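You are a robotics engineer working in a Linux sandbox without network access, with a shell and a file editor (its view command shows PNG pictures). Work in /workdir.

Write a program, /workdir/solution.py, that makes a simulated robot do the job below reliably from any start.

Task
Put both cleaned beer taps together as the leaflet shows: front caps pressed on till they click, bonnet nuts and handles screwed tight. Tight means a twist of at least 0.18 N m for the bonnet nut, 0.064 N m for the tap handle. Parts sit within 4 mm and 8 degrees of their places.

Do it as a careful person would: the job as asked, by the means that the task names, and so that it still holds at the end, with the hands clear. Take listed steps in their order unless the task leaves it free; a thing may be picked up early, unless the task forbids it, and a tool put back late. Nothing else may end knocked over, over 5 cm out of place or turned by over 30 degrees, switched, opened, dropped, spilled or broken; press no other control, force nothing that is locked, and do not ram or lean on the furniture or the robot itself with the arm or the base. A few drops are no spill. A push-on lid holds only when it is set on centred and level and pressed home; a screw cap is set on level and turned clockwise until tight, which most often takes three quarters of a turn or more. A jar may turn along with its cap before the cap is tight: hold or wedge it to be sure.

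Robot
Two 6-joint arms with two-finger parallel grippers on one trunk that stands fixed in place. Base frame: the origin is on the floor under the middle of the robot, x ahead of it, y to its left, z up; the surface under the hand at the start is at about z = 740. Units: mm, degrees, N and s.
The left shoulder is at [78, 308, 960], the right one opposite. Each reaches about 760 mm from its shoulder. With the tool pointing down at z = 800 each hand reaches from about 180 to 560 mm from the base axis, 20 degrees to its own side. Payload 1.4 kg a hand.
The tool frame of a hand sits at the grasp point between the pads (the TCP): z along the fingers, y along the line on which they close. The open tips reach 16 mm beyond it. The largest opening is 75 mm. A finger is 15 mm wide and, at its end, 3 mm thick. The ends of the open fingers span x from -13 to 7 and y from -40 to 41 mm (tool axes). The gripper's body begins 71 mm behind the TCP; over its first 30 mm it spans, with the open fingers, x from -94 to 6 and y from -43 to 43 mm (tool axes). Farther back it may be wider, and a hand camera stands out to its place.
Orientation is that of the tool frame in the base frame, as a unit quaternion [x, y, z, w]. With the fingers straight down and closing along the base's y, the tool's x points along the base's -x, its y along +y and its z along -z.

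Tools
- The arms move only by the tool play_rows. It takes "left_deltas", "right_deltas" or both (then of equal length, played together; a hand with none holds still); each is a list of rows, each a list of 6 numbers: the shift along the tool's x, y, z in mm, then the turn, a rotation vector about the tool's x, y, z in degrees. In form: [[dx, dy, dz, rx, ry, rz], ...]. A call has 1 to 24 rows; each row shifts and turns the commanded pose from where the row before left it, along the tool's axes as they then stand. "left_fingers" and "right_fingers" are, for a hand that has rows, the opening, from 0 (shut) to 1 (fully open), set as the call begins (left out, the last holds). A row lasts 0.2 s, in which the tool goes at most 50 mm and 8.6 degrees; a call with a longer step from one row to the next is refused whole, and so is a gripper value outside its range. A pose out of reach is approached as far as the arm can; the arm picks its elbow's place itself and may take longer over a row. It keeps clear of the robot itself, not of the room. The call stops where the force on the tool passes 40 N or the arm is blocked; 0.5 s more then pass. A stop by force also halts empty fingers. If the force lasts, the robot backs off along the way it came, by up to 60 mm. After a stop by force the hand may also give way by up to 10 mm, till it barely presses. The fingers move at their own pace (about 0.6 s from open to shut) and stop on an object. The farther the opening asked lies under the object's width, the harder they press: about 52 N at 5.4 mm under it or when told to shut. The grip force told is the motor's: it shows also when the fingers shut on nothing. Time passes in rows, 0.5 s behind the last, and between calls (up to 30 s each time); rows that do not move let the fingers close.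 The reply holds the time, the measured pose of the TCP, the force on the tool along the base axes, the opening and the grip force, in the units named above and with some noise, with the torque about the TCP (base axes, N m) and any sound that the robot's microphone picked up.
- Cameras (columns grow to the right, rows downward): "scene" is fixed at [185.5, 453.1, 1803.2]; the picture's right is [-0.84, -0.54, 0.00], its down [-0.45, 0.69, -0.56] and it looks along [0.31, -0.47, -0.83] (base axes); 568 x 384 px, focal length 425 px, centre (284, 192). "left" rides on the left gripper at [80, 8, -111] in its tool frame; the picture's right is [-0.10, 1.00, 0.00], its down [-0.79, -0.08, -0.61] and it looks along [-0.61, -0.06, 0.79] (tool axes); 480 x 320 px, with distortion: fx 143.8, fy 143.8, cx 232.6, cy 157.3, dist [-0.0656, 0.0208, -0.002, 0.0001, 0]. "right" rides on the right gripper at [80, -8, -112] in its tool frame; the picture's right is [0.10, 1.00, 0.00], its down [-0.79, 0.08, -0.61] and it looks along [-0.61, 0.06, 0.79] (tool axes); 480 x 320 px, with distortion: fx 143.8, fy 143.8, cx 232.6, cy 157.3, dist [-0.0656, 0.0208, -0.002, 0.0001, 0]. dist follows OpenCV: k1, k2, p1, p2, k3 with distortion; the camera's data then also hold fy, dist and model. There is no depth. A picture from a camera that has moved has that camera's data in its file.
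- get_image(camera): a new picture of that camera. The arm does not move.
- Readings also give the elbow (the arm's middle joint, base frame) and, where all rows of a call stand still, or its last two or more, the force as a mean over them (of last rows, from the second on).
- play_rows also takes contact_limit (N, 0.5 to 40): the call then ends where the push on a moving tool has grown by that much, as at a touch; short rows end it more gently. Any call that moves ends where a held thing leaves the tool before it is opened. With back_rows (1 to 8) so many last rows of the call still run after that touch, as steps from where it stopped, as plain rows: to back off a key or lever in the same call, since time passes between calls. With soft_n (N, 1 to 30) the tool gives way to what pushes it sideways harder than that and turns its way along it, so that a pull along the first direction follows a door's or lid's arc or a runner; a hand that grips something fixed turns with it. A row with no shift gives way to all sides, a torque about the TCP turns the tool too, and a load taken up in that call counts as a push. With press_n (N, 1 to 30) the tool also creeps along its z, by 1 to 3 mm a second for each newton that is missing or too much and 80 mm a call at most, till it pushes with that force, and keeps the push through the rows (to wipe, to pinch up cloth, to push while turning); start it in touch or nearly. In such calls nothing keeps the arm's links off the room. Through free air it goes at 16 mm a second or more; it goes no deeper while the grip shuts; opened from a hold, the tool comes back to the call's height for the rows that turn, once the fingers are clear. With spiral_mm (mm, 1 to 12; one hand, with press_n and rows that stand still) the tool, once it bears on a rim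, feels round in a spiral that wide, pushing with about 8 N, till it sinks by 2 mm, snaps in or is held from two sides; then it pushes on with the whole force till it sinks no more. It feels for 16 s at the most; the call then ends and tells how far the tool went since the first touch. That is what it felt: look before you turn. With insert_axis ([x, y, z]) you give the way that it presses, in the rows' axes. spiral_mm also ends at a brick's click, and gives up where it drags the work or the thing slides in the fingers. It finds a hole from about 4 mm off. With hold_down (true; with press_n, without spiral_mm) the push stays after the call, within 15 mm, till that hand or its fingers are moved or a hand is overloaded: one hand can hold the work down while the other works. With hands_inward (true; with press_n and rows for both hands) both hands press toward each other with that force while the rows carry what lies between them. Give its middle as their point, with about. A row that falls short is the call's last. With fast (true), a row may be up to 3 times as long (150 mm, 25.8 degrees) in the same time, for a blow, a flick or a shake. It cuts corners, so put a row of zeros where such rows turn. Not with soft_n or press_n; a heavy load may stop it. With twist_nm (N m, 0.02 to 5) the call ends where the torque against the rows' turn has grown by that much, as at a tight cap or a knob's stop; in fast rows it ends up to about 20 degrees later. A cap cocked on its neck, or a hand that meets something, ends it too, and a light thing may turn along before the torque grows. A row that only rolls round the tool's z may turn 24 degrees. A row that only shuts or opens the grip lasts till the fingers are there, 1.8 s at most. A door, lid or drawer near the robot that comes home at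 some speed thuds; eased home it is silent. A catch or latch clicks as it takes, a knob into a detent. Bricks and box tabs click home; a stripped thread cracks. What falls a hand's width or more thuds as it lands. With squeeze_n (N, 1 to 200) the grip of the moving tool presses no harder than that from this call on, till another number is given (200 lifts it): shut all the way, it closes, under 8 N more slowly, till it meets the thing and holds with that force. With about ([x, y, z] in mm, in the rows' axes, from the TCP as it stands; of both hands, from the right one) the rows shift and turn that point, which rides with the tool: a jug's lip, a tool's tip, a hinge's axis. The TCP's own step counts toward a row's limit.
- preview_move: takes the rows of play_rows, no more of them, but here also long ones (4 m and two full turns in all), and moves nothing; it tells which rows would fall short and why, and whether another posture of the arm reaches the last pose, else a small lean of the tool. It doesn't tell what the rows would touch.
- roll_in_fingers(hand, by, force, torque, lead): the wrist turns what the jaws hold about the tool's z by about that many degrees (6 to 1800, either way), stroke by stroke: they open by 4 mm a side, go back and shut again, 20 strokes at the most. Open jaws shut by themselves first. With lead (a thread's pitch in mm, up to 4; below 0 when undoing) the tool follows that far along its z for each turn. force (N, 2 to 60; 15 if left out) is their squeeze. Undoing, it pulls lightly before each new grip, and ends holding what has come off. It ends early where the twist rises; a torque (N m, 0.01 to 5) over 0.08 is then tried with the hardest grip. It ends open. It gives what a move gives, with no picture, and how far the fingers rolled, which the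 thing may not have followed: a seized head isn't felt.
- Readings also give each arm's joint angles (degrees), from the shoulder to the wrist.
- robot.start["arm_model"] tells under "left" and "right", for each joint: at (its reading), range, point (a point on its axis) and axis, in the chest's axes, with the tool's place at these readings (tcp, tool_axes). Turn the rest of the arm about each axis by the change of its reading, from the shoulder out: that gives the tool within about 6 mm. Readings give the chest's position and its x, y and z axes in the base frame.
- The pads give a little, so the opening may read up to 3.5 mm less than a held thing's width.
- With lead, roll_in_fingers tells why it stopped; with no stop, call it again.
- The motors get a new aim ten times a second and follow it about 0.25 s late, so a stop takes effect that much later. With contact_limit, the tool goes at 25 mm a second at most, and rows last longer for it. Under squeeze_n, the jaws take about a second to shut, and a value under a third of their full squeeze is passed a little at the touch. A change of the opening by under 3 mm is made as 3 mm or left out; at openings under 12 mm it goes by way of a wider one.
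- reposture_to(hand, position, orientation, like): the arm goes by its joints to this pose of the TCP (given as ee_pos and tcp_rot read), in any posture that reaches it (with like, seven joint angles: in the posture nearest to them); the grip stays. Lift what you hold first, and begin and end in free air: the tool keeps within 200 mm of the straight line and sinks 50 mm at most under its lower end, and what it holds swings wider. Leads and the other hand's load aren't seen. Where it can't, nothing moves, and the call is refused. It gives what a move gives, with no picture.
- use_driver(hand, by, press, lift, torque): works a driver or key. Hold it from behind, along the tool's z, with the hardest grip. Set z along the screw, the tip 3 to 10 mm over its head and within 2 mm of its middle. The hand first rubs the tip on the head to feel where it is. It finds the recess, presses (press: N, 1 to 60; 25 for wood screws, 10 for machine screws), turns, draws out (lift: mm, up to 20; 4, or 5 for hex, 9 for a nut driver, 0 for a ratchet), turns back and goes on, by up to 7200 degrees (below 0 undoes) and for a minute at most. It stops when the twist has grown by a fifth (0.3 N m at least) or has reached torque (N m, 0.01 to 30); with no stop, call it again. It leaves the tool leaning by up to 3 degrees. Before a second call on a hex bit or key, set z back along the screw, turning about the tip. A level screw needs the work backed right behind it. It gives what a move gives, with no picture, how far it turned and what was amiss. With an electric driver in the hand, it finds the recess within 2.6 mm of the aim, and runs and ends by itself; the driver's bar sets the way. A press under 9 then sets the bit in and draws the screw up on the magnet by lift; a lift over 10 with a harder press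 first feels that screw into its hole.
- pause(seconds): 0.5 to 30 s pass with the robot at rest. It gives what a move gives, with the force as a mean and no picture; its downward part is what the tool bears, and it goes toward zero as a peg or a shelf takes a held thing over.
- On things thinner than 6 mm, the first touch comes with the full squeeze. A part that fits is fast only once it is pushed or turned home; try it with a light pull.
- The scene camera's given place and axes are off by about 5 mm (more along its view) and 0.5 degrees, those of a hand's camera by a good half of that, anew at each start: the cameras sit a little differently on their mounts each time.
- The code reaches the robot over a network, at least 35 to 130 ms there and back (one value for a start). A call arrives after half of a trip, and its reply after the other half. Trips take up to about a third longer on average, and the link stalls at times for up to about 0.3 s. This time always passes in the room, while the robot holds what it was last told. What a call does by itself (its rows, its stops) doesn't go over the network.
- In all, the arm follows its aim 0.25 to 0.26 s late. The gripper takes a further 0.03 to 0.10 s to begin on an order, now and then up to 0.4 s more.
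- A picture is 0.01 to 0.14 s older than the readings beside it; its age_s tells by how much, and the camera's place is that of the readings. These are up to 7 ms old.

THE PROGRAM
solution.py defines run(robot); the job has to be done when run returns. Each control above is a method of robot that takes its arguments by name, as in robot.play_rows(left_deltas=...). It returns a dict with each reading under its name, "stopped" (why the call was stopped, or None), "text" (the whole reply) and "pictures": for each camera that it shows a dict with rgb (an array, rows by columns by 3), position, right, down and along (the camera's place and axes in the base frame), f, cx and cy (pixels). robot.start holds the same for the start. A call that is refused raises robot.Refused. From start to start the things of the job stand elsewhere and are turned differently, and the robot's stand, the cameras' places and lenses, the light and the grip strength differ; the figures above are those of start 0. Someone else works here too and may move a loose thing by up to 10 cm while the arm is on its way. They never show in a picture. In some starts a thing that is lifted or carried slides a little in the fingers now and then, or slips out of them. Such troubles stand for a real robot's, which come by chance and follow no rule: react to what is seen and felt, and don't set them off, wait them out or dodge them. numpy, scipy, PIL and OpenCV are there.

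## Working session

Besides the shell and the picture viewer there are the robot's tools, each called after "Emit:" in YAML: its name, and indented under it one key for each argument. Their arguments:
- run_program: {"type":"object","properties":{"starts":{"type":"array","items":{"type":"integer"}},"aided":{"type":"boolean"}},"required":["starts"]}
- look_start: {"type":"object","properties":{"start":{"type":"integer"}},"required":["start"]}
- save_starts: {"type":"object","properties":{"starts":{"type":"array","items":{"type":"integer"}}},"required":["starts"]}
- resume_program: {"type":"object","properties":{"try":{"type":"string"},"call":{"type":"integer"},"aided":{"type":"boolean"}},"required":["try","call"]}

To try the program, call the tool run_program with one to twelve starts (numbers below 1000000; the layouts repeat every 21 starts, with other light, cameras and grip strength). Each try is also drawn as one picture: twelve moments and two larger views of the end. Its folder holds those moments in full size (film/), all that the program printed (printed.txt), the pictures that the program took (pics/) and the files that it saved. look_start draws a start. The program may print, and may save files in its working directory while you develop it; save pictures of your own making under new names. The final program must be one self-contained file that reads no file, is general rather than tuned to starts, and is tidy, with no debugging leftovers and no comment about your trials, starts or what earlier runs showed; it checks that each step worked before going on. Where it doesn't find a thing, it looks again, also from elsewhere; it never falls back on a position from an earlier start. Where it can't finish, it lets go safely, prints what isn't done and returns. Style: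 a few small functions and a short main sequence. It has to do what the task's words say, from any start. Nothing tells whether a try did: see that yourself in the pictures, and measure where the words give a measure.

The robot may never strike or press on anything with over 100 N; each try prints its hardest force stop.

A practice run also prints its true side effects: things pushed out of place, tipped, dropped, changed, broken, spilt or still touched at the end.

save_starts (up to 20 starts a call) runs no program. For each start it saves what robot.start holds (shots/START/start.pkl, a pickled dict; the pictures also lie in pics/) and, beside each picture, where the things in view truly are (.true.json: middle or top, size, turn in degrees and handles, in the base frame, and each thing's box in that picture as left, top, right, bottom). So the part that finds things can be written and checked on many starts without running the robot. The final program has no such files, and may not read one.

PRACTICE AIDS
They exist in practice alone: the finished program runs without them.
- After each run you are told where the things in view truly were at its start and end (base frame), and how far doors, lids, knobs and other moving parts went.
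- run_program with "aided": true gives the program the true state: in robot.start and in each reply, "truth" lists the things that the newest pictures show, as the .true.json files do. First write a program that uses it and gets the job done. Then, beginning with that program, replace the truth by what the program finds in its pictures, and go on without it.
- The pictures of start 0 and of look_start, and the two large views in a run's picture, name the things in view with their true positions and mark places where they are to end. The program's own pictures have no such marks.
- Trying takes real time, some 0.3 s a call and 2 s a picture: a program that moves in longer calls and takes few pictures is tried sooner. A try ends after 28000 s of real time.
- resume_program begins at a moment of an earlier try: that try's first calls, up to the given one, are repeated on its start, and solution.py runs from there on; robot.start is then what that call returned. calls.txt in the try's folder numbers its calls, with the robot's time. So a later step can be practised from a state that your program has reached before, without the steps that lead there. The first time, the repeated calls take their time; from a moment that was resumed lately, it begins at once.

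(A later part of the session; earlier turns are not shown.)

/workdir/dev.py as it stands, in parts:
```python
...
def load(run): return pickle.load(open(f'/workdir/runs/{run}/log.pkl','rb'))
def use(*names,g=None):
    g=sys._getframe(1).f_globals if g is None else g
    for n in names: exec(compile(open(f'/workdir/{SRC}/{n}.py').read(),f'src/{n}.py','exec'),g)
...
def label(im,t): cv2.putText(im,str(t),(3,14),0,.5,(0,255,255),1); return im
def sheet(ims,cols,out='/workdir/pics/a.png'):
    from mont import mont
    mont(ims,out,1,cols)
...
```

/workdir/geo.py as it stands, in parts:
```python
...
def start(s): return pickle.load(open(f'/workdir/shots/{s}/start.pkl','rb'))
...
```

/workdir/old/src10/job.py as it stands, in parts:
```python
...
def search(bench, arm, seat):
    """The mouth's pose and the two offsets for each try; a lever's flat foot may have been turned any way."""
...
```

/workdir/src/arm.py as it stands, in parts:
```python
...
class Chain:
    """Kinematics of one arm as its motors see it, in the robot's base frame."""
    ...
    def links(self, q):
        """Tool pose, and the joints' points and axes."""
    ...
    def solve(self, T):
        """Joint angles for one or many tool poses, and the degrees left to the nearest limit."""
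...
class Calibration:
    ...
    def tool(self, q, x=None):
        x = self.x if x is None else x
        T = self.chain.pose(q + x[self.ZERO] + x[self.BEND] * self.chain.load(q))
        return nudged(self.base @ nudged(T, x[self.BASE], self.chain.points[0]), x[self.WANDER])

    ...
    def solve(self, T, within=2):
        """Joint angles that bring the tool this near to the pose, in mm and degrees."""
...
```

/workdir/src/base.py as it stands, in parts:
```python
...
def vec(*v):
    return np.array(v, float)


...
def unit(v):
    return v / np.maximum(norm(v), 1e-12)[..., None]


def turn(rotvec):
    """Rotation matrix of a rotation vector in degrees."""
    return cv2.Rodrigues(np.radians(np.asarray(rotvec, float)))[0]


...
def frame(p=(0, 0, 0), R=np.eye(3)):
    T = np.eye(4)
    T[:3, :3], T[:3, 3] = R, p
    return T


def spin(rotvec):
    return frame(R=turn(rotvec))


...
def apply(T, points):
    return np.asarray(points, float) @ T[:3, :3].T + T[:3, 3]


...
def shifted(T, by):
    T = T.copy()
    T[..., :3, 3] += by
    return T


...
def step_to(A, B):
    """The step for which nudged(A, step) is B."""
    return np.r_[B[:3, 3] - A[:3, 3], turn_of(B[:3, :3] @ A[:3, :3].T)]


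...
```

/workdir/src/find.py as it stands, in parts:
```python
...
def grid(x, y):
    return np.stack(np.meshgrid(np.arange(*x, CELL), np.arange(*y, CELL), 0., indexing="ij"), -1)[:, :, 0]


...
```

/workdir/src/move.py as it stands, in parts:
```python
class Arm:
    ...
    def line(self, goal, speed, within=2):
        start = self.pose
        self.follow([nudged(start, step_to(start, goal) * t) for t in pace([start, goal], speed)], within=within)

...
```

Emit:
run_program:
  starts: [1007,1008,1009,1010,1011,1012,1013,1014,1015,1016,1017,1018]
  aided: false

```text
start 1007: the program ran to its end; ended at 411 s after 244 calls; force stops 0; side effects: none; picture: runs/039_start1007/film.png
truly, at the start (base frame, mm): valve piston middle [626.0, 25.0, 767.0], turned -135.0 degrees; ball lever middle [675.0, -25.0, 788.0], turned -135.0 degrees; ball washer middle [341.0, -157.0, 746.0], turned 83.0 degrees; brass collar middle [497.0, -404.0, 752.0], turned -25.0 degrees; beer badge middle [655.0, -146.0, 787.0], turned -135.0 degrees; valve piston middle [202.0, -400.0, 767.0], turned -135.0 degrees; ball lever middle [251.0, -449.0, 788.0], turned -135.0 degrees; ball washer middle [371.0, -251.0, 746.0], turned -71.0 degrees; brass collar middle [277.0, -285.0, 746.0], turned -1.0 degrees; water badge middle [231.0, -571.0, 787.0], turned -135.0 degrees; front cap middle [550.0, -54.0, 763.0], turned -141.0 degrees; bonnet nut middle [617.0, -67.0, 761.0], turned -116.0 degrees; tap handle middle [726.0, -76.0, 797.0], turned -135.0 degrees; front cap middle [214.0, -477.0, 763.0], turned -132.0 degrees; bonnet nut middle [190.0, -545.0, 761.0], turned -128.0 degrees; tap handle middle [308.0, -523.0, 761.0], turned -7.0 degrees
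truly, at the end (base frame, mm): valve piston middle [626.0, 25.0, 767.0], turned -135.0 degrees; ball lever middle [675.0, -25.0, 788.0], turned -135.0 degrees; ball washer middle [341.0, -157.0, 746.0], turned 83.0 degrees; brass collar middle [497.0, -404.0, 752.0], turned -25.0 degrees; beer badge middle [655.0, -146.0, 787.0], turned -135.0 degrees; valve piston middle [202.0, -400.0, 767.0], turned -135.0 degrees; ball lever middle [251.0, -449.0, 788.0], turned -135.0 degrees; ball washer middle [371.0, -251.0, 746.0], turned -71.0 degrees; brass collar middle [277.0, -285.0, 746.0], turned -1.0 degrees; water badge middle [231.0, -571.0, 787.0], turned -135.0 degrees; front cap middle [550.0, -54.0, 763.0], turned -141.0 degrees; bonnet nut middle [617.0, -67.0, 761.0], turned -116.0 degrees; tap handle middle [726.0, -76.0, 797.0], turned -135.0 degrees; front cap middle [214.0, -477.0, 763.0], turned -132.0 degrees; bonnet nut middle [190.0, -545.0, 761.0], turned -128.0 degrees; tap handle middle [308.0, -523.0, 761.0], turned -7.0 degrees
Trouble: the station is not in sight
Trouble: the station is not in sight
Trouble: the station is not in sight
Trouble: the station is not in sight
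Trouble: the station is not in sight
Trouble: the station is not in sight
Trouble: a pose is out of reach
Trouble: a pose is out of reach
Trouble: a pose is out of reach
Trouble: a pose is out of reach
Trouble: a pose is out of reach
Trouble: a pose is out of reach
Trouble: a pose is out of reach
Trouble: a pose is out of reach
Trouble: a pose is out of reach
Trouble: a pose is out of reach
Trouble: a pose is out of reach
Trouble: a pose is out of reach
Not done: left piston, left front cap, left ball lever, left ball washer, left bonnet nut, left brass collar, left tap handle, right piston, right front cap, right ball lever, right ball washer, right bonnet nut, right brass collar, right tap handle, left beer badge, right water badge

start 1008: the program ran to its end; ended at 2046 s after 1305 calls; force stops 0; side effects: none; picture: runs/039_start1008/film.png
truly, at the start (base frame, mm): valve piston middle [425.0, 260.0, 767.0], turned -90.0 degrees; ball lever middle [495.0, 260.0, 788.0], turned -90.0 degrees; brass collar middle [399.0, 56.0, 746.0], turned -64.0 degrees; beer badge middle [567.0, 160.0, 787.0], turned -90.0 degrees; valve piston middle [425.0, -340.0, 767.0], turned -90.0 degrees; ball lever middle [495.0, -340.0, 788.0], turned -90.0 degrees; brass collar middle [415.0, -527.0, 746.0], turned -25.0 degrees; water badge middle [567.0, -440.0, 787.0], turned -90.0 degrees; front cap middle [446.0, 134.0, 763.0], turned -105.0 degrees; bonnet nut middle [520.0, 188.0, 761.0], turned -57.0 degrees; tap handle middle [567.0, 260.0, 797.0], turned -90.0 degrees; front cap middle [478.0, -395.0, 763.0], turned -74.0 degrees; bonnet nut middle [499.0, -456.0, 761.0], turned -151.0 degrees; tap handle middle [583.0, -319.0, 761.0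], turned 31.0 degrees
truly, at the end (base frame, mm): brass collar middle [555.0, -42.0, 886.0], turned -82.0 degrees; beer badge middle [610.0, 12.0, 887.0], turned -91.0 degrees; brass collar middle [555.0, -158.0, 886.0], turned 25.0 degrees; water badge middle [608.0, -212.0, 888.0], turned -89.0 degrees; front cap middle [523.0, -42.0, 840.0], turned -90.0 degrees; bonnet nut middle [555.0, -42.0, 869.0], turned -92.0 degrees; tap handle middle [555.0, -42.0, 940.0], turned -121.0 degrees; front cap middle [523.0, -158.0, 840.0], turned -90.0 degrees; bonnet nut middle [555.0, -158.0, 869.0], turned -129.0 degrees; tap handle middle [555.0, -158.0, 940.0], turned 131.0 degrees
Trouble: the front cap is not where it was

start 1009: the program ran to its end; ended at 2057 s after 1313 calls; force stops 0; side effects: none; picture: runs/039_start1009/film.png
truly, at the start (base frame, mm): valve piston middle [375.0, 410.0, 767.0], turned -90.0 degrees; ball lever middle [445.0, 410.0, 788.0], turned -90.0 degrees; brass collar middle [416.0, 85.0, 746.0], turned 18.0 degrees; beer badge middle [517.0, 310.0, 787.0], turned -90.0 degrees; valve piston middle [375.0, -190.0, 767.0], turned -90.0 degrees; ball lever middle [445.0, -190.0, 788.0], turned -90.0 degrees; ball washer middle [382.0, -304.0, 756.0], turned 84.0 degrees; brass collar middle [488.0, -78.0, 749.0], turned -104.0 degrees; water badge middle [517.0, -290.0, 787.0], turned -90.0 degrees; front cap middle [379.0, 302.0, 763.0], turned -81.0 degrees; bonnet nut middle [471.0, 300.0, 761.0], turned -76.0 degrees; tap handle middle [505.0, 385.0, 761.0], turned -19.0 degrees; front cap middle [358.0, -226.0, 763.0], turned -84.0 degrees; bonnet nut middle [446.0, -259.0, 761.0], turned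 -142.0 degrees; tap handle middle [517.0, -190.0, 797.0], turned -90.0 degrees
truly, at the end (base frame, mm): brass collar middle [505.0, 108.0, 886.0], turned 18.0 degrees; beer badge middle [559.0, 162.0, 888.0], turned -89.0 degrees; brass collar middle [504.0, -8.0, 886.0], turned -88.0 degrees; water badge middle [559.0, -62.0, 888.0], turned -91.0 degrees; front cap middle [473.0, 108.0, 840.0], turned -90.0 degrees; bonnet nut middle [505.0, 108.0, 869.0], turned -125.0 degrees; tap handle middle [505.0, 108.0, 940.0], turned 89.0 degrees; front cap middle [473.0, -8.0, 840.0], turned -90.0 degrees; bonnet nut middle [505.0, -8.0, 869.0], turned -130.0 degrees; tap handle middle [505.0, -8.0, 940.0], turned -70.0 degrees
Trouble: the piston is not at its stop

start 1010: the program ran to its end; ended at 2196 s after 1365 calls; force stops 0; side effects: none; picture: runs/039_start1010/film.png
truly, at the start (base frame, mm): valve piston middle [375.0, 310.0, 767.0], turned -90.0 degrees; ball lever middle [445.0, 310.0, 788.0], turned -90.0 degrees; brass collar middle [513.0, 400.0, 746.0], turned 74.0 degrees; beer badge middle [517.0, 210.0, 787.0], turned -90.0 degrees; valve piston middle [375.0, -290.0, 767.0], turned -90.0 degrees; ball lever middle [445.0, -290.0, 788.0], turned -90.0 degrees; brass collar middle [612.0, -490.0, 746.0], turned -75.0 degrees; water badge middle [517.0, -390.0, 787.0], turned -90.0 degrees; front cap middle [397.0, 215.0, 763.0], turned -98.0 degrees; bonnet nut middle [454.0, 226.0, 761.0], turned -87.0 degrees; tap handle middle [517.0, 293.0, 761.0], turned 96.0 degrees; front cap middle [362.0, -376.0, 763.0], turned -101.0 degrees; bonnet nut middle [437.0, -364.0, 761.0], turned -165.0 degrees; tap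 handle middle [517.0, -290.0, 797.0], turned -90.0 degrees
truly, at the end (base frame, mm): brass collar middle [505.0, 7.0, 886.0], turned 35.0 degrees; beer badge middle [560.0, 62.0, 887.0], turned -91.0 degrees; brass collar middle [505.0, -108.0, 886.0], turned -34.0 degrees; water badge middle [560.0, -162.0, 887.0], turned -90.0 degrees; front cap middle [473.0, 8.0, 840.0], turned -90.0 degrees; bonnet nut middle [505.0, 8.0, 869.0], turned -123.0 degrees; tap handle middle [505.0, 8.0, 940.0], turned -127.0 degrees; front cap middle [473.0, -108.0, 840.0], turned -90.0 degrees; bonnet nut middle [505.0, -108.0, 869.0], turned -158.0 degrees; tap handle middle [505.0, -108.0, 940.0], turned -70.0 degrees
Trouble: stopped in row 7 (left hand): the held thing left the tool; the commanded pose is now the measured one

start 1011: the program ran to its end; ended at 2006 s after 1271 calls; force stops 0; side effects: none; picture: runs/039_start1011/film.png
truly, at the start (base frame, mm): valve piston middle [372.0, 360.0, 767.0], turned -90.0 degrees; ball lever middle [445.0, 360.0, 788.0], turned -90.0 degrees; ball washer middle [539.0, 85.0, 752.0], turned 96.0 degrees; brass collar middle [621.0, 333.0, 746.0], turned -155.0 degrees; beer badge middle [517.0, 260.0, 787.0], turned -90.0 degrees; valve piston middle [375.0, -240.0, 767.0], turned -90.0 degrees; ball lever middle [445.0, -240.0, 788.0], turned -90.0 degrees; ball washer middle [416.0, -62.0, 746.0], turned -149.0 degrees; brass collar middle [332.0, -279.0, 756.0], turned -93.0 degrees; water badge middle [517.0, -340.0, 787.0], turned -90.0 degrees; front cap middle [420.0, 312.0, 763.0], turned -85.0 degrees; bonnet nut middle [410.0, 243.0, 761.0], turned -88.0 degrees; tap handle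 middle [499.0, 315.0, 761.0], turned -97.0 degrees; front cap middle [377.0, -326.0, 763.0], turned -60.0 degrees; bonnet nut middle [465.0, -292.0, 761.0], turned -127.0 degrees; tap handle middle [517.0, -240.0, 797.0], turned -90.0 degrees
truly, at the end (base frame, mm): brass collar middle [505.0, 58.0, 886.0], turned 174.0 degrees; beer badge middle [560.0, 112.0, 887.0], turned -90.0 degrees; brass collar middle [505.0, -58.0, 886.0], turned -62.0 degrees; water badge middle [560.0, -113.0, 887.0], turned -91.0 degrees; front cap middle [473.0, 58.0, 840.0], turned -90.0 degrees; bonnet nut middle [505.0, 58.0, 869.0], turned -127.0 degrees; tap handle middle [505.0, 58.0, 940.0], turned 152.0 degrees; front cap middle [473.0, -58.0, 840.0], turned -90.0 degrees; bonnet nut middle [505.0, -58.0, 869.0], turned -123.0 degrees; tap handle middle [505.0, -58.0, 940.0], turned -70.0 degrees
Trouble: the piston is not at its stop

start 1012: the program ran to its end; ended at 2178 s after 1337 calls; force stops 0; side effects: none; picture: runs/039_start1012/film.png
truly, at the start (base frame, mm): valve piston middle [375.0, 410.0, 767.0], turned -90.0 degrees; ball lever middle [445.0, 410.0, 788.0], turned -90.0 degrees; ball washer middle [345.0, 352.0, 756.0], turned -72.0 degrees; brass collar middle [644.0, 78.0, 746.0], turned -4.0 degrees; beer badge middle [517.0, 310.0, 787.0], turned -90.0 degrees; valve piston middle [375.0, -190.0, 767.0], turned -90.0 degrees; ball lever middle [445.0, -190.0, 788.0], turned -90.0 degrees; water badge middle [517.0, -290.0, 787.0], turned -90.0 degrees; front cap middle [382.0, 350.0, 768.0], turned -90.0 degrees; bonnet nut middle [381.0, 301.0, 761.0], turned -101.0 degrees; tap handle middle [436.0, 333.0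, 761.0], turned -91.0 degrees; front cap middle [353.0, -282.0, 760.0], turned 11.0 degrees; bonnet nut middle [476.0, -318.0, 761.0], turned -66.0 degrees; tap handle middle [498.0, -227.0, 761.0], turned 87.0 degrees
truly, at the end (base frame, mm): brass collar middle [505.0, 108.0, 886.0], turned 46.0 degrees; beer badge middle [560.0, 162.0, 887.0], turned -90.0 degrees; brass collar middle [505.0, -8.0, 886.0], turned 108.0 degrees; water badge middle [560.0, -63.0, 887.0], turned -92.0 degrees; front cap middle [473.0, 108.0, 840.0], turned -90.0 degrees; bonnet nut middle [505.0, 108.0, 869.0], turned -149.0 degrees; tap handle middle [505.0, 108.0, 940.0], turned 162.0 degrees; front cap middle [473.0, -8.0, 840.0], turned -90.0 degrees; bonnet nut middle [505.0, -8.0, 869.0], turned -43.0 degrees; tap handle middle [505.0, -8.0, 940.0], turned 150.0 degrees
Trouble: the ball washer is not where it was

start 1013: the program ran to its end; ended at 1925 s after 1252 calls; force stops 0; side effects: none; picture: runs/039_start1013/film.png
truly, at the start (base frame, mm): valve piston middle [375.0, 310.0, 767.0], turned -90.0 degrees; ball lever middle [445.0, 310.0, 788.0], turned -90.0 degrees; ball washer middle [418.0, 51.0, 746.0], turned 60.0 degrees; brass collar middle [379.0, -34.0, 746.0], turned -75.0 degrees; beer badge middle [517.0, 210.0, 787.0], turned -90.0 degrees; valve piston middle [375.0, -290.0, 767.0], turned -90.0 degrees; ball lever middle [445.0, -290.0, 788.0], turned -90.0 degrees; ball washer middle [528.0, -476.0, 746.0], turned -15.0 degrees; brass collar middle [278.0, -358.0, 746.0], turned 21.0 degrees; water badge middle [517.0, -390.0, 787.0], turned -90.0 degrees; front cap middle [373.0, 225.0, 763.0], turned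 -111.0 degrees; bonnet nut middle [443.0, 199.0, 761.0], turned 32.0 degrees; tap handle middle [517.0, 310.0, 797.0], turned -90.0 degrees; front cap middle [431.0, -390.0, 763.0], turned -106.0 degrees; bonnet nut middle [451.0, -338.0, 761.0], turned 83.0 degrees; tap handle middle [517.0, -290.0, 797.0], turned -90.0 degrees
truly, at the end (base frame, mm): brass collar middle [505.0, 8.0, 886.0], turned -54.0 degrees; beer badge middle [560.0, 62.0, 887.0], turned -89.0 degrees; brass collar middle [504.0, -108.0, 886.0], turned 113.0 degrees; water badge middle [560.0, -162.0, 887.0], turned -90.0 degrees; front cap middle [473.0, 8.0, 840.0], turned -90.0 degrees; bonnet nut middle [505.0, 8.0, 869.0], turned -1.0 degrees; tap handle middle [505.0, 8.0, 940.0], turned -121.0 degrees; front cap middle [473.0, -108.0, 840.0], turned -90.0 degrees; bonnet nut middle [505.0, -108.0, 869.0], turned 93.0 degrees; tap handle middle [504.0, -108.0, 940.0], turned -70.0 degrees

start 1014: the program ran to its end; ended at 2612 s after 1586 calls; force stops 0; side effects: none; picture: runs/039_start1014/film.png
truly, at the start (base frame, mm): valve piston middle [425.0, 360.0, 767.0], turned -90.0 degrees; ball lever middle [495.0, 360.0, 788.0], turned -90.0 degrees; brass collar middle [369.0, 219.0, 746.0], turned 107.0 degrees; beer badge middle [567.0, 260.0, 787.0], turned -90.0 degrees; valve piston middle [425.0, -239.0, 767.0], turned -88.0 degrees; ball lever middle [495.0, -240.0, 788.0], turned -90.0 degrees; ball washer middle [435.0, -106.0, 746.0], turned -39.0 degrees; brass collar middle [620.0, -290.0, 746.0], turned 155.0 degrees; water badge middle [567.0, -340.0, 787.0], turned -90.0 degrees; front cap middle [407.0, 330.0, 764.0],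 turned -87.0 degrees; bonnet nut middle [480.0, 248.0, 761.0], turned -76.0 degrees; tap handle middle [580.0, 303.0, 761.0], turned 104.0 degrees; front cap middle [427.0, -258.0, 763.0], turned 92.0 degrees; bonnet nut middle [472.0, -355.0, 761.0], turned -119.0 degrees; tap handle middle [567.0, -269.0, 761.0], turned 48.0 degrees
truly, at the end (base frame, mm): brass collar middle [555.0, 57.0, 886.0], turned 76.0 degrees; beer badge middle [610.0, 112.0, 887.0], turned -90.0 degrees; brass collar middle [555.0, -59.0, 886.0], turned 175.0 degrees; water badge middle [610.0, -112.0, 887.0], turned -89.0 degrees; front cap middle [523.0, 58.0, 840.0], turned -90.0 degrees; bonnet nut middle [555.0, 58.0, 869.0], turned -114.0 degrees; tap handle middle [555.0, 58.0, 940.0], turned 10.0 degrees; front cap middle [523.0, -58.0, 840.0], turned 90.0 degrees; bonnet nut middle [555.0, -58.0, 869.0], turned -98.0 degrees; tap handle middle [555.0, -58.0, 940.0], turned -93.0 degrees
Trouble: the piston does not go on
Trouble: the piston is not at its stop

start 1015: the program ran to its end; ended at 2447 s after 1521 calls; force stops 0; side effects: none; picture: runs/039_start1015/film.png
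truly, at the start (base frame, mm): valve piston middle [425.0, 260.0, 767.0], turned -90.0 degrees; ball lever middle [495.0, 260.0, 788.0], turned -90.0 degrees; brass collar middle [448.0, -26.0, 746.0], turned 169.0 degrees; beer badge middle [567.0, 160.0, 787.0], turned -90.0 degrees; valve piston middle [425.0, -340.0, 767.0], turned -90.0 degrees; ball lever middle [495.0, -340.0, 788.0], turned -90.0 degrees; ball washer middle [325.0, -545.0, 746.0], turned -141.0 degrees; brass collar middle [447.0, -158.0, 746.0], turned -122.0 degrees; water badge middle [567.0, -440.0, 787.0], turned -90.0 degrees; front cap middle [422.0, 154.0, 764.0], turned 66.0 degrees; bonnet nut middle [483.0, 176.0, 761.0], turned 1.0 degrees; tap handle middle [578.0, 250.0, 761.0], turned 113.0 degrees; front cap middle [489.0, -382.0, 763.0], turned -103.0 degrees; bonnet nut middle [478.0, -446.0, 761.0], turned -89.0 degrees; tap handle middle [578.0, -367.0, 761.0], turned -104.0 degrees
truly, at the end (base frame, mm): brass collar middle [555.0, -42.0, 886.0], turned 162.0 degrees; beer badge middle [610.0, 12.0, 887.0], turned -92.0 degrees; brass collar middle [555.0, -158.0, 886.0], turned -121.0 degrees; water badge middle [610.0, -212.0, 887.0], turned -92.0 degrees; front cap middle [523.0, -42.0, 840.0], turned 90.0 degrees; bonnet nut middle [555.0, -42.0, 869.0], turned -41.0 degrees; tap handle middle [555.0, -42.0, 940.0], turned -110.0 degrees; front cap middle [523.0, -158.0, 840.0], turned -90.0 degrees; bonnet nut middle [555.0, -158.0, 869.0], turned -72.0 degrees; tap handle middle [555.0, -158.0, 940.0], turned 114.0 degrees
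Trouble: the piston is not at its stop
Trouble: stopped in row 8 (left hand): the held thing left the tool; the commanded pose is now the measured one
Trouble: stopped in row 7 (right hand): the held thing left the tool; the commanded pose is now the measured one
Trouble: the piston is not at its stop

start 1016: the program ran to its end; ended at 2108 s after 1349 calls; force stops 0; side effects: none; picture: runs/039_start1016/film.png
truly, at the start (base frame, mm): valve piston middle [375.0, 360.0, 767.0], turned -90.0 degrees; ball lever middle [445.0, 360.0, 788.0], turned -90.0 degrees; brass collar middle [424.0, 439.0, 746.0], turned 24.0 degrees; beer badge middle [517.0, 260.0, 787.0], turned -90.0 degrees; valve piston middle [375.0, -239.0, 767.0], turned -87.0 degrees; ball lever middle [445.0, -240.0, 788.0], turned -90.0 degrees; ball washer middle [431.0, -41.0, 746.0], turned -65.0 degrees; brass collar middle [604.0, -282.0, 746.0], turned 122.0 degrees; water badge middle [517.0, -340.0, 787.0], turned -90.0 degrees; front cap middle [451.0, 239.0, 763.0], turned -120.0 degrees; bonnet nut middle [438.0, 289.0, 761.0], turned -92.0 degrees; tap handle middle [487.0, 336.0, 761.0], turned -93.0 degrees; front cap middle [410.0, -256.0, 763.0], turned 76.0 degrees; bonnet nut middle [423.0, -349.0, 761.0], turned -79.0 degrees; tap handle middle [507.0, -274.0, 761.0], turned 33.0 degrees
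truly, at the end (base frame, mm): brass collar middle [505.0, 58.0, 886.0], turned -21.0 degrees; beer badge middle [560.0, 112.0, 887.0], turned -90.0 degrees; brass collar middle [505.0, -58.0, 886.0], turned 140.0 degrees; water badge middle [560.0, -112.0, 887.0], turned -90.0 degrees; front cap middle [473.0, 58.0, 840.0], turned -90.0 degrees; bonnet nut middle [505.0, 58.0, 869.0], turned -141.0 degrees; tap handle middle [505.0, 58.0, 940.0], turned 149.0 degrees; front cap middle [473.0, -58.0, 840.0], turned 90.0 degrees; bonnet nut middle [505.0, -58.0, 869.0], turned -58.0 degrees; tap handle middle [505.0, -58.0, 940.0], turned 136.0 degrees
Trouble: stopped in row 6 (right hand): the held thing left the tool; the commanded pose is now the measured one

start 1017: the program ran to its end; ended at 2201 s after 1401 calls; force stops 0; side effects: none; picture: runs/039_start1017/film.png
truly, at the start (base frame, mm): valve piston middle [375.0, 260.0, 767.0], turned -90.0 degrees; ball lever middle [445.0, 260.0, 788.0], turned -90.0 degrees; ball washer middle [459.0, -42.0, 746.0], turned 1.0 degrees; brass collar middle [443.0, -6.0, 746.0], turned -164.0 degrees; beer badge middle [517.0, 160.0, 787.0], turned -90.0 degrees; valve piston middle [375.0, -340.0, 767.0], turned -90.0 degrees; ball lever middle [445.0, -340.0, 788.0], turned -90.0 degrees; brass collar middle [589.0, -390.0, 746.0], turned 140.0 degrees; water badge middle [517.0, -440.0, 787.0], turned -90.0 degrees; front cap middle [426.0, 203.0, 763.0], turned -102.0 degrees; bonnet nut middle [421.0, 148.0, 761.0], turned 11.0 degrees; tap handle middle [537.0, 234.0, 761.0], turned 69.0 degrees; front cap middle [366.0, -441.0, 763.0], turned -88.0 degrees; bonnet nut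 middle [442.0, -420.0, 761.0], turned -72.0 degrees; tap handle middle [517.0, -340.0, 797.0], turned -90.0 degrees
truly, at the end (base frame, mm): brass collar middle [505.0, -42.0, 886.0], turned -163.0 degrees; beer badge middle [560.0, 12.0, 887.0], turned -91.0 degrees; brass collar middle [505.0, -158.0, 886.0], turned 141.0 degrees; water badge middle [560.0, -212.0, 887.0], turned -90.0 degrees; front cap middle [473.0, -42.0, 840.0], turned -90.0 degrees; bonnet nut middle [505.0, -42.0, 869.0], turned -29.0 degrees; tap handle middle [505.0, -42.0, 940.0], turned 43.0 degrees; front cap middle [473.0, -158.0, 840.0], turned -90.0 degrees; bonnet nut middle [505.0, -158.0, 869.0], turned -49.0 degrees; tap handle middle [505.0, -158.0, 940.0], turned -71.0 degrees
Trouble: stopped in row 8 (left hand): the held thing left the tool; the commanded pose is now the measured one
Trouble: the piston is not at its stop
Trouble: the ball washer is not where it was

start 1018: the program ran to its end; ended at 2160 s after 1351 calls; force stops 0; side effects: none; picture: runs/039_start1018/film.png
truly, at the start (base frame, mm): valve piston middle [425.0, 360.0, 767.0], turned -90.0 degrees; ball lever middle [495.0, 360.0, 788.0], turned -90.0 degrees; ball washer middle [495.0, 76.0, 746.0], turned -7.0 degrees; brass collar middle [386.0, -29.0, 746.0], turned -178.0 degrees; beer badge middle [567.0, 260.0, 787.0], turned -90.0 degrees; valve piston middle [425.0, -240.0, 767.0], turned -90.0 degrees; ball lever middle [495.0, -240.0, 788.0], turned -90.0 degrees; ball washer middle [421.0, -437.0, 746.0], turned 65.0 degrees; brass collar middle [512.0, -138.0, 746.0], turned -33.0 degrees; water badge middle [567.0, -340.0, 787.0], turned -90.0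 degrees; front cap middle [431.0, 242.0, 763.0], turned -70.0 degrees; bonnet nut middle [489.0, 269.0, 761.0], turned -126.0 degrees; tap handle middle [581.0, 326.0, 761.0], turned -1.0 degrees; front cap middle [418.0, -336.0, 763.0], turned -68.0 degrees; bonnet nut middle [477.0, -312.0, 761.0], turned -80.0 degrees; tap handle middle [567.0, -240.0, 797.0], turned -90.0 degrees
truly, at the end (base frame, mm): brass collar middle [555.0, 58.0, 886.0], turned -158.0 degrees; beer badge middle [610.0, 112.0, 887.0], turned -92.0 degrees; brass collar middle [555.0, -59.0, 886.0], turned -21.0 degrees; water badge middle [610.0, -112.0, 887.0], turned -90.0 degrees; front cap middle [523.0, 58.0, 840.0], turned -90.0 degrees; bonnet nut middle [555.0, 58.0, 869.0], turned -177.0 degrees; tap handle middle [555.0, 58.0, 940.0], turned 83.0 degrees; front cap middle [523.0, -58.0, 840.0], turned -90.0 degrees; bonnet nut middle [555.0, -58.0, 869.0], turned -73.0 degrees; tap handle middle [554.0, -58.0, 940.0], turned -70.0 degrees
Trouble: the front cap is not where it was
Trouble: stopped in row 6 (left hand): the held thing left the tool; the commanded pose is now the measured one
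```

Emit:
look_start:
  start: 20

```text
time_s: 0.0
left_ee_pos: [306.3, 298.4, 1009.1]
left_tcp_rot: [0.008, 1.0, 0.0, 0.001]
left_ft_force: [0.2, 0.2, -0.4]
left_wrist_torque: [0.02, 0.04, 0.03]
left_gripper_width: 75.0
left_finger_force: 0.1
left_joint angles: [0.4, 4.2, 0.0, 93.6, 82.1, 90.0, -0.5]
left_elbow: [98.8, 299.9, 1223.0]
right_ee_pos: [272.6, -284.6, 1012.3]
right_tcp_rot: [-0.001, 1.0, 0.005, 0.0]
right_ft_force: [-0.1, -0.1, -0.4]
right_wrist_torque: [0.03, 0.0, 0.01]
right_gripper_width: 75.0
right_finger_force: 0.1
right_joint angles: [3.0, -3.0, 0.0, 100.1, 82.8, 89.4, 2.9]
right_elbow: [65.9, -299.9, 1223.9]
chest position: [-0.1, -0.0, 959.9]
chest axes: [[1.0, 0.0, 0.0], [0.0, 1.0, 0.0], [0.0, 0.0, 1.0]]
pictures: runs/040_start20/pics/000_scene.png, runs/040_start20/pics/000_right.png, runs/040_start20/pics/000_left.png
```

Emit:
save_starts:
  starts: [20,41,62,83,104,125,146,167]

```text
shots/20: start.pkl, pics/000_scene.true.json, pics/000_right.true.json, pics/000_left.true.json
shots/41: start.pkl, pics/000_scene.true.json, pics/000_right.true.json, pics/000_left.true.json
shots/62: start.pkl, pics/000_scene.true.json, pics/000_right.true.json, pics/000_left.true.json
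shots/83: start.pkl, pics/000_scene.true.json, pics/000_right.true.json, pics/000_left.true.json
shots/104: start.pkl, pics/000_scene.true.json, pics/000_right.true.json, pics/000_left.true.json
shots/125: start.pkl, pics/000_scene.true.json, pics/000_right.true.json, pics/000_left.true.json
shots/146: start.pkl, pics/000_scene.true.json, pics/000_right.true.json, pics/000_left.true.json
shots/167: start.pkl, pics/000_scene.true.json, pics/000_right.true.json, pics/000_left.true.json
```

```bash
cd /workdir; ls runs/039_start1007 runs/039_start1007/pics | head -20; cat geo.py | head -30; cat layouts.py | head -30
```

```text
runs/039_start1007:
calls.txt
film
film.png
pics
printed.txt
solution.py

runs/039_start1007/pics:
000_left.json
000_left.png
000_right.json
000_right.png
000_scene.json
000_scene.png
007_left.json
007_left.png
009_left.json
009_left.png
012_left.json
import numpy as np, cv2, pickle, json, glob
from scipy.spatial.transform import Rotation as Rot
from layouts import layout
OFF={}
def off(s):
    L=s%21
    if L not in OFF:
        lv=[t for t in layout(L) if t['name']=='ball lever'][0]['centre']
        OFF[L]=np.array([lv[0]-495,lv[1]-260,0.])
    return OFF[L]
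class Cam:
    def __init__(s,p):
        s.p=np.array(p['position'],float); R=np.array([p['right'],p['down'],p['along']],float).T
        s.R=Rot.from_matrix(R).as_matrix()
        s.f,s.cx,s.cy=p['f'],p['cx'],p['cy']; s.dist=np.array(p.get('dist',np.zeros(5)),float); s.rgb=p.get('rgb')
    def proj(s,P):
        c=(np.asarray(P,float)-s.p)@s.R
        x,y=c[...,0]/c[...,2],c[...,1]/c[...,2]
        k1,k2,p1,p2,k3=s.dist; r2=x*x+y*y; g=1+r2*(k1+r2*(k2+r2*k3))
        return np.stack([s.cx+s.f*(x*g+2*p1*x*y+p2*(r2+2*x*x)),s.cy+s.f*(y*g+p1*(r2+2*y*y)+2*p2*x*y)],-1)
def start(s): return pickle.load(open(f'/workdir/shots/{s}/start.pkl','rb'))
def ortho(cam,P):
    uv=cam.proj(P).astype(np.float32)
    return cv2.remap(cam.rgb,uv[...,0],uv[...,1],cv2.INTER_CUBIC)
import json,glob,os
def layout(L):
    seen={}
    for d in glob.glob('/workdir/shots/*'):
        if int(d.split('/')[-1])%21!=L: continue
        for f in glob.glob(d+'/pics/*.true.json'):
            for t in json.load(open(f))['things']:
                k=[k for k in seen if k[0]==t['name'] and max(abs(a-b) for a,b in zip(k[1],t['centre']))<4]
                if not k: seen[(t['name'],tuple(t['centre']))]=t
    return [t for k,t in sorted(seen.items(),key=lambda kv:(kv[0][0],-kv[0][1][1]))]
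if __name__=='__main__':
  for L in range(20):
    T=layout(L)
    lv=[t for t in T if t['name']=='ball lever'][0]['centre']
    o=(lv[0]-495,lv[1]-260)
    out={}
    for t in T:
        n=t['name'].split()[-1]
        if n in('badge','lever'): continue
        c=t['centre']
        if n=='piston' and t['yaw']==-90: continue
        out.setdefault(n,[]).append('%d,%d,%d'%(c[0]-o[0],c[1]-o[1],c[2])+(' y%d'%t['yaw'] if n in('cap','handle','piston') else '')+(' t%d'%t['tilt'] if t['tilt'] and not(n=='cap' and t['tilt']==90) else ''))
    print(L,o,'; '.join(k+' '+' | '.join(v) for k,v in out.items()))
```

View /workdir/runs/040_start20/pics/000_scene.png

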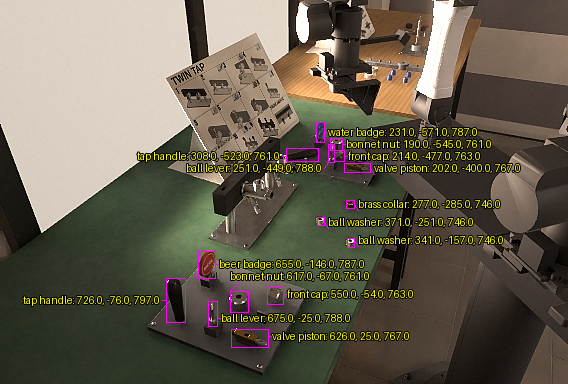

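View /workdir/runs/039_start1007/film.png

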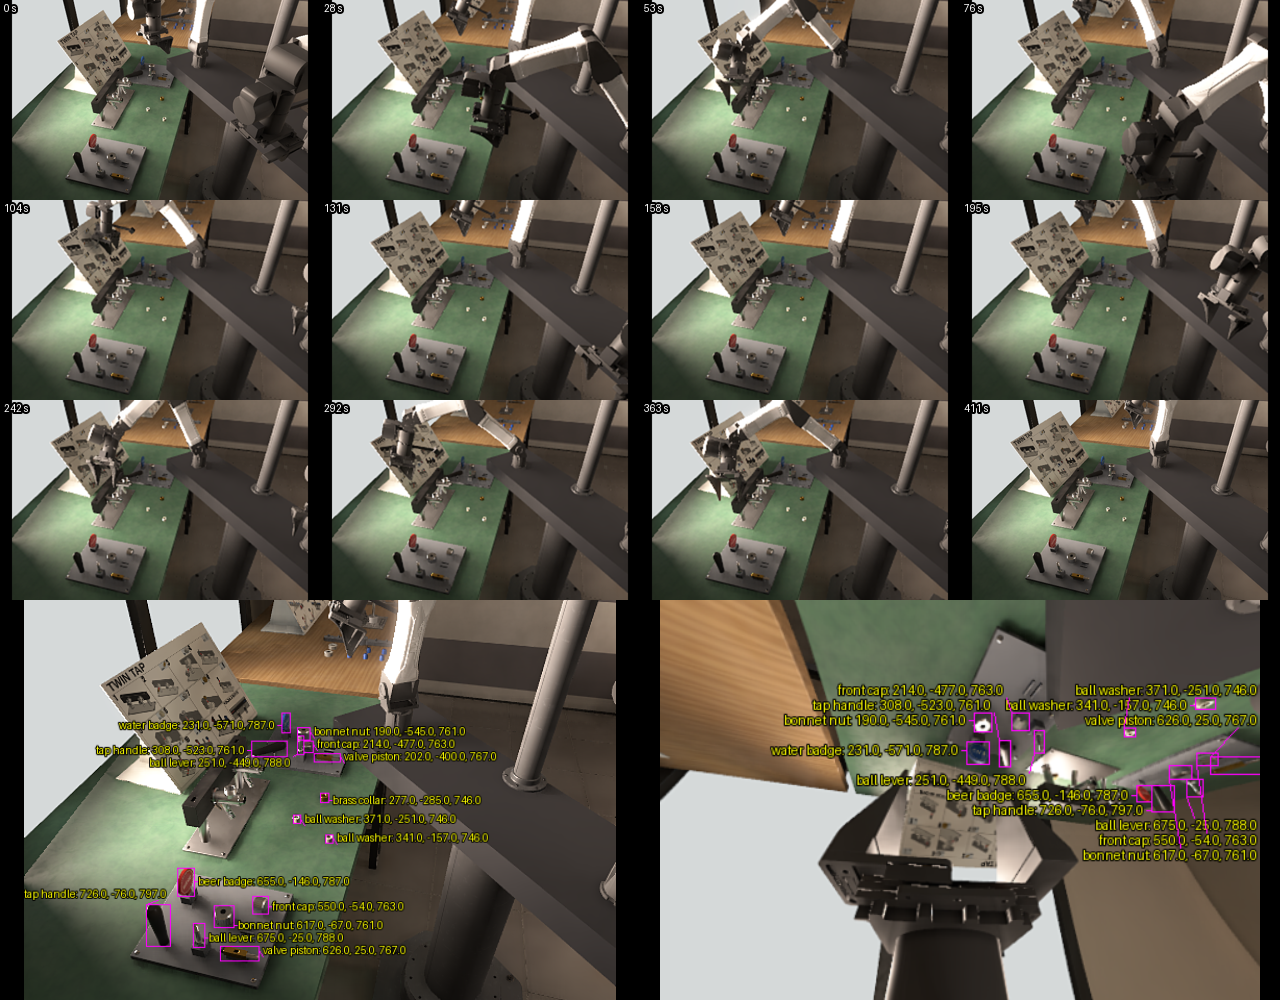

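```bash
cd /workdir; cat > src/e18.py <<'E'

import pickle
def run(robot):
    chain = Chain(robot.start, 'right'); S = chain.points[0]; out = []
    rng = np.random.default_rng(int(abs(robot.start['right_ee_pos'][0] * 100)))
    now = frame(robot.start['right_ee_pos'], Rotation.from_quat(robot.start['right_tcp_rot']).as_matrix())
    T0 = tool((330, -450, 1000), -20, 20)
    r = robot.reposture_to(hand='right', position=T0[:3, 3].tolist(), orientation=Rotation.from_matrix(T0[:3, :3]).as_quat().tolist())
    for k in range(150):
        h = rng.uniform(-110, 60); d = turn(Z * h) @ X
        T = tool(vec(S[0], S[1], rng.uniform(750, 900)) + d * 420, h + rng.uniform(-45, 45), rng.uniform(-5, 55)) @ spin(X * rng.uniform(-10, 10))
        if k % 5 == 0: T = T @ spin(Z * rng.choice([90, -90]))
        way = [T0, shifted(T, Z * (980 - T[2, 3])), T] + [shifted(T, -d * 15 * i) for i in range(1, 22)]
        rows = [(step_to(A, B).reshape(2, 3) @ A[:3, :3]).ravel().tolist() for A, B in zip(way, way[1:])]
        try: text = robot.preview_move(right_deltas=rows)['text']
        except robot.Refused as e: text = 'REFUSED %s' % e
        out.append((np.array(way[1:]), text))
    pickle.dump((out, {k: v for k, v in robot.start.items() if k != 'pictures'}), open('probe.pkl', 'wb'))
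    print(S, chain.limits)
    for w, t in out[:2]: print(t[:600])
E
cd src; cat base.py vision.py models.py arm.py e18.py > ../solution.py
```

```text
(no output)
```

Emit:
run_program:
  starts: [20,41]
  aided: true

```text
start 20: the program ran to its end; ended at 14 s after 151 calls; force stops 0; side effects: none; picture: runs/042_start20/film.png
truly, at the start (base frame, mm): valve piston middle [626.0, 25.0, 767.0], turned -135.0 degrees; ball lever middle [675.0, -25.0, 788.0], turned -135.0 degrees; ball washer middle [341.0, -157.0, 746.0], turned 83.0 degrees; brass collar middle [497.0, -404.0, 752.0], turned -25.0 degrees; beer badge middle [655.0, -146.0, 787.0], turned -135.0 degrees; valve piston middle [202.0, -400.0, 767.0], turned -135.0 degrees; ball lever middle [251.0, -449.0, 788.0], turned -135.0 degrees; ball washer middle [371.0, -251.0, 746.0], turned -71.0 degrees; brass collar middle [277.0, -285.0, 746.0], turned -1.0 degrees; water badge middle [231.0, -571.0, 787.0], turned -135.0 degrees; front cap middle [550.0, -54.0, 763.0], turned -141.0 degrees; bonnet nut middle [617.0, -67.0, 761.0], turned -116.0 degrees; tap handle middle [726.0, -76.0, 797.0], turned -135.0 degrees; front cap middle [214.0, -477.0, 763.0], turned -132.0 degrees; bonnet nut middle [190.0, -545.0, 761.0], turned -128.0 degrees; tap handle middle [308.0, -523.0, 761.0], turned -7.0 degrees
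truly, at the end (base frame, mm): valve piston middle [626.0, 25.0, 767.0], turned -135.0 degrees; ball lever middle [675.0, -25.0, 788.0], turned -135.0 degrees; ball washer middle [341.0, -157.0, 746.0], turned 83.0 degrees; brass collar middle [497.0, -404.0, 752.0], turned -25.0 degrees; beer badge middle [655.0, -146.0, 787.0], turned -135.0 degrees; valve piston middle [202.0, -400.0, 767.0], turned -135.0 degrees; ball lever middle [251.0, -449.0, 788.0], turned -135.0 degrees; ball washer middle [371.0, -251.0, 746.0], turned -71.0 degrees; brass collar middle [277.0, -285.0, 746.0], turned -1.0 degrees; water badge middle [231.0, -571.0, 787.0], turned -135.0 degrees; front cap middle [550.0, -54.0, 763.0], turned -141.0 degrees; bonnet nut middle [617.0, -67.0, 761.0], turned -116.0 degrees; tap handle middle [726.0, -76.0, 797.0], turned -135.0 degrees; front cap middle [214.0, -477.0, 763.0], turned -132.0 degrees; bonnet nut middle [190.0, -545.0, 761.0], turned -128.0 degrees; tap handle middle [308.0, -523.0, 761.0], turned -7.0 degrees
[  59.9 -300.   919. ] [[-148.  -88.    2.  -88.    2. -118.]
 [ 173.  118.  175.   88.  178.  118.]]
right hand would fall short: row 16, 17, 18, 19, 20, 21, 22, 23 (row 16: the arm would meet the robot's body; short by 8.0 mm and 0.0 degrees; no clear posture reaches the last pose from here)
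right hand would fall short: row 20, 21, 22, 23 (row 20: the arm would meet the robot's body; short by 15.0 mm and 0.0 degrees; no clear posture reaches the last pose from here)

start 41: the program ran to its end; ended at 23 s after 151 calls; force stops 0; side effects: none; picture: runs/042_start41/film.png
truly, at the start (base frame, mm): valve piston middle [626.0, 25.0, 767.0], turned -135.0 degrees; ball lever middle [675.0, -25.0, 788.0], turned -135.0 degrees; ball washer middle [341.0, -157.0, 746.0], turned 83.0 degrees; brass collar middle [497.0, -404.0, 752.0], turned -25.0 degrees; beer badge middle [655.0, -146.0, 787.0], turned -135.0 degrees; valve piston middle [202.0, -400.0, 767.0], turned -135.0 degrees; ball lever middle [251.0, -449.0, 788.0], turned -135.0 degrees; ball washer middle [371.0, -251.0, 746.0], turned -71.0 degrees; brass collar middle [277.0, -285.0, 746.0], turned -1.0 degrees; water badge middle [231.0, -571.0, 787.0], turned -135.0 degrees; front cap middle [550.0, -54.0, 763.0], turned -141.0 degrees; bonnet nut middle [617.0, -67.0, 761.0], turned -116.0 degrees; tap handle middle [726.0, -76.0, 797.0], turned -135.0 degrees; front cap middle [214.0, -477.0, 763.0], turned -132.0 degrees; bonnet nut middle [190.0, -545.0, 761.0], turned -128.0 degrees; tap handle middle [308.0, -523.0, 761.0], turned -7.0 degrees
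truly, at the end (base frame, mm): valve piston middle [626.0, 25.0, 767.0], turned -135.0 degrees; ball lever middle [675.0, -25.0, 788.0], turned -135.0 degrees; ball washer middle [341.0, -157.0, 746.0], turned 83.0 degrees; brass collar middle [497.0, -404.0, 752.0], turned -25.0 degrees; beer badge middle [655.0, -146.0, 787.0], turned -135.0 degrees; valve piston middle [202.0, -400.0, 767.0], turned -135.0 degrees; ball lever middle [251.0, -449.0, 788.0], turned -135.0 degrees; ball washer middle [371.0, -251.0, 746.0], turned -71.0 degrees; brass collar middle [277.0, -285.0, 746.0], turned -1.0 degrees; water badge middle [231.0, -571.0, 787.0], turned -135.0 degrees; front cap middle [550.0, -54.0, 763.0], turned -141.0 degrees; bonnet nut middle [617.0, -67.0, 761.0], turned -116.0 degrees; tap handle middle [726.0, -76.0, 797.0], turned -135.0 degrees; front cap middle [214.0, -477.0, 763.0], turned -132.0 degrees; bonnet nut middle [190.0, -545.0, 761.0], turned -128.0 degrees; tap handle middle [308.0, -523.0, 761.0], turned -7.0 degrees
[  60.2 -300.   919. ] [[-148.  -88.    2.  -88.    2. -118.]
 [ 173.  118.  175.   88.  178.  118.]]
right hand would fall short: row 19, 20, 21, 22, 23 (row 19: the arm would meet the robot's body; short by 18.0 mm and 0.0 degrees; no clear posture reaches the last pose from here)
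right hand would fall short: row 12, 13, 14, 15, 16, 17, 18, 19, 20, 21, 22, 23 (row 12: the arm would meet the robot's body; short by 8.0 mm and 0.0 degrees; no clear posture reaches the last pose from here)
```

```bash
cd /workdir; export OMP_NUM_THREADS=1 OPENBLAS_NUM_THREADS=1; cat > t106.py <<'E'
from dev import *
use('base','vision','models','arm')
import re,collections
D=[];why=collections.Counter()
for s in (20,41):
    out,st=pickle.load(open(f'runs/042_start{s}/probe.pkl','rb'));ch=Chain(st,'right')
    for w,t in out:
        m=re.search(r'\(row (\d+): ([^;]*); short by ([\d.]+) mm and ([\d.]+)',t)
        why[m.group(2) if m else t[:40]]+=1
        if m and 'body' in m.group(2) and int(m.group(1))>2:
            i=int(m.group(1))-1;d=unit(w[i-1][:3,3]-w[i][:3,3]);T=shifted(w[i],d*float(m.group(3)));D.append(T)
print(why)
D=np.array(D);pickle.dump((D,ch.points[0]),open('cache/body.pkl','wb'))
Q=ch.solve(D)[0]
import matplotlib;matplotlib.use('Agg');import matplotlib.pyplot as plt
f,ax=plt.subplots(2,3,figsize=(15,10))
for j,(n,p) in enumerate((('tip',(0,0,16)),('cam',(86,-8,-120)),('wrist',(-44,0,-166)))):
    P=np.array([apply(T,p) for T in D]);c=ax[0,j].scatter(P[:,1],P[:,0],c=P[:,2],cmap='jet',s=14);plt.colorbar(c);ax[0,j].set_title(n);ax[0,j].grid();ax[0,j].set_aspect(1)
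    c=ax[1,j].scatter(P[:,0],P[:,2],c=P[:,1],cmap='jet',s=14);plt.colorbar(c);ax[1,j].grid();ax[1,j].set_aspect(1)
plt.tight_layout();plt.savefig('pics/a.png',dpi=80)
E
python3 t106.py
```

```text
Counter({"the arm would meet the robot's body": 237, 'joint 4 at its end (1 is at the shoulder)': 41, 'joint 6 at its end (1 is at the shoulder)': 16, 'joint 3 at its end (1 is at the shoulder)': 4, 'every row is in reach': 1, 'joint 4, 6 at its end (1 is at the shoulder)': 1})Traceback (most recent call last):
  File "/workdir/t106.py", line 15, in <module>
    import matplotlib;matplotlib.use('Agg');import matplotlib.pyplot as plt
    ^^^^^^^^^^^^^^^^^
ModuleNotFoundError: No module named 'matplotlib'
```

```bash
cd /workdir; export OMP_NUM_THREADS=1 OPENBLAS_NUM_THREADS=1; cat > t107.py <<'E'
from dev import *
use('base','vision','models','arm')
D,S=pickle.load(open('cache/body.pkl','rb'));st=pickle.load(open('runs/042_start20/probe.pkl','rb'))[1];ch=Chain(st,'right')
Q=ch.solve(D)[0]
def panel(a,b,c,ra,rb,name):
    im=np.full((450,400,3),255,np.uint8);col=cv2.applyColorMap(np.uint8(255*(c-c.min())/np.ptp(c))[:,None],cv2.COLORMAP_JET)[:,0]
    f=lambda u,v:(int((u-ra[0])/(ra[1]-ra[0])*400),int(450-(v-rb[0])/(rb[1]-rb[0])*450))
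    for u in range(-1000,1200,100):
        cv2.line(im,f(u,rb[0]),f(u,rb[1]),(220,)*3);cv2.line(im,f(ra[0],u),f(ra[1],u),(220,)*3)
        cv2.putText(im,str(u),(f(u,0)[0],445),0,.35,0);cv2.putText(im,str(u),(0,f(0,u)[1]),0,.35,0)
    for u,v,k in zip(a,b,col): cv2.circle(im,f(u,v),2,k.tolist(),-1)
    cv2.putText(im,f'{name} {c.min():.0f}..{c.max():.0f}',(100,15),0,.45,0);return im
R=[[],[]]
for n,p in (('tip',(0,0,16)),('cam',(86,-8,-120)),('wrist',(-44,0,-166)),('j4',None)):
    P=np.array([apply(T,p) for T in D]) if p else np.array([ch.links(q)[1][3] for q in Q])
    R[0].append(panel(P[:,1],P[:,0],P[:,2],(-700,0),(-200,587),n+' x/y'));R[1].append(panel(P[:,0],P[:,2],P[:,1],(-100,400),(680,1242),n+' z/x'))
cv2.imwrite('pics/a.png',np.vstack([np.hstack(r) for r in R]))
E
python3 t107.py
```

```text
(no output)
```

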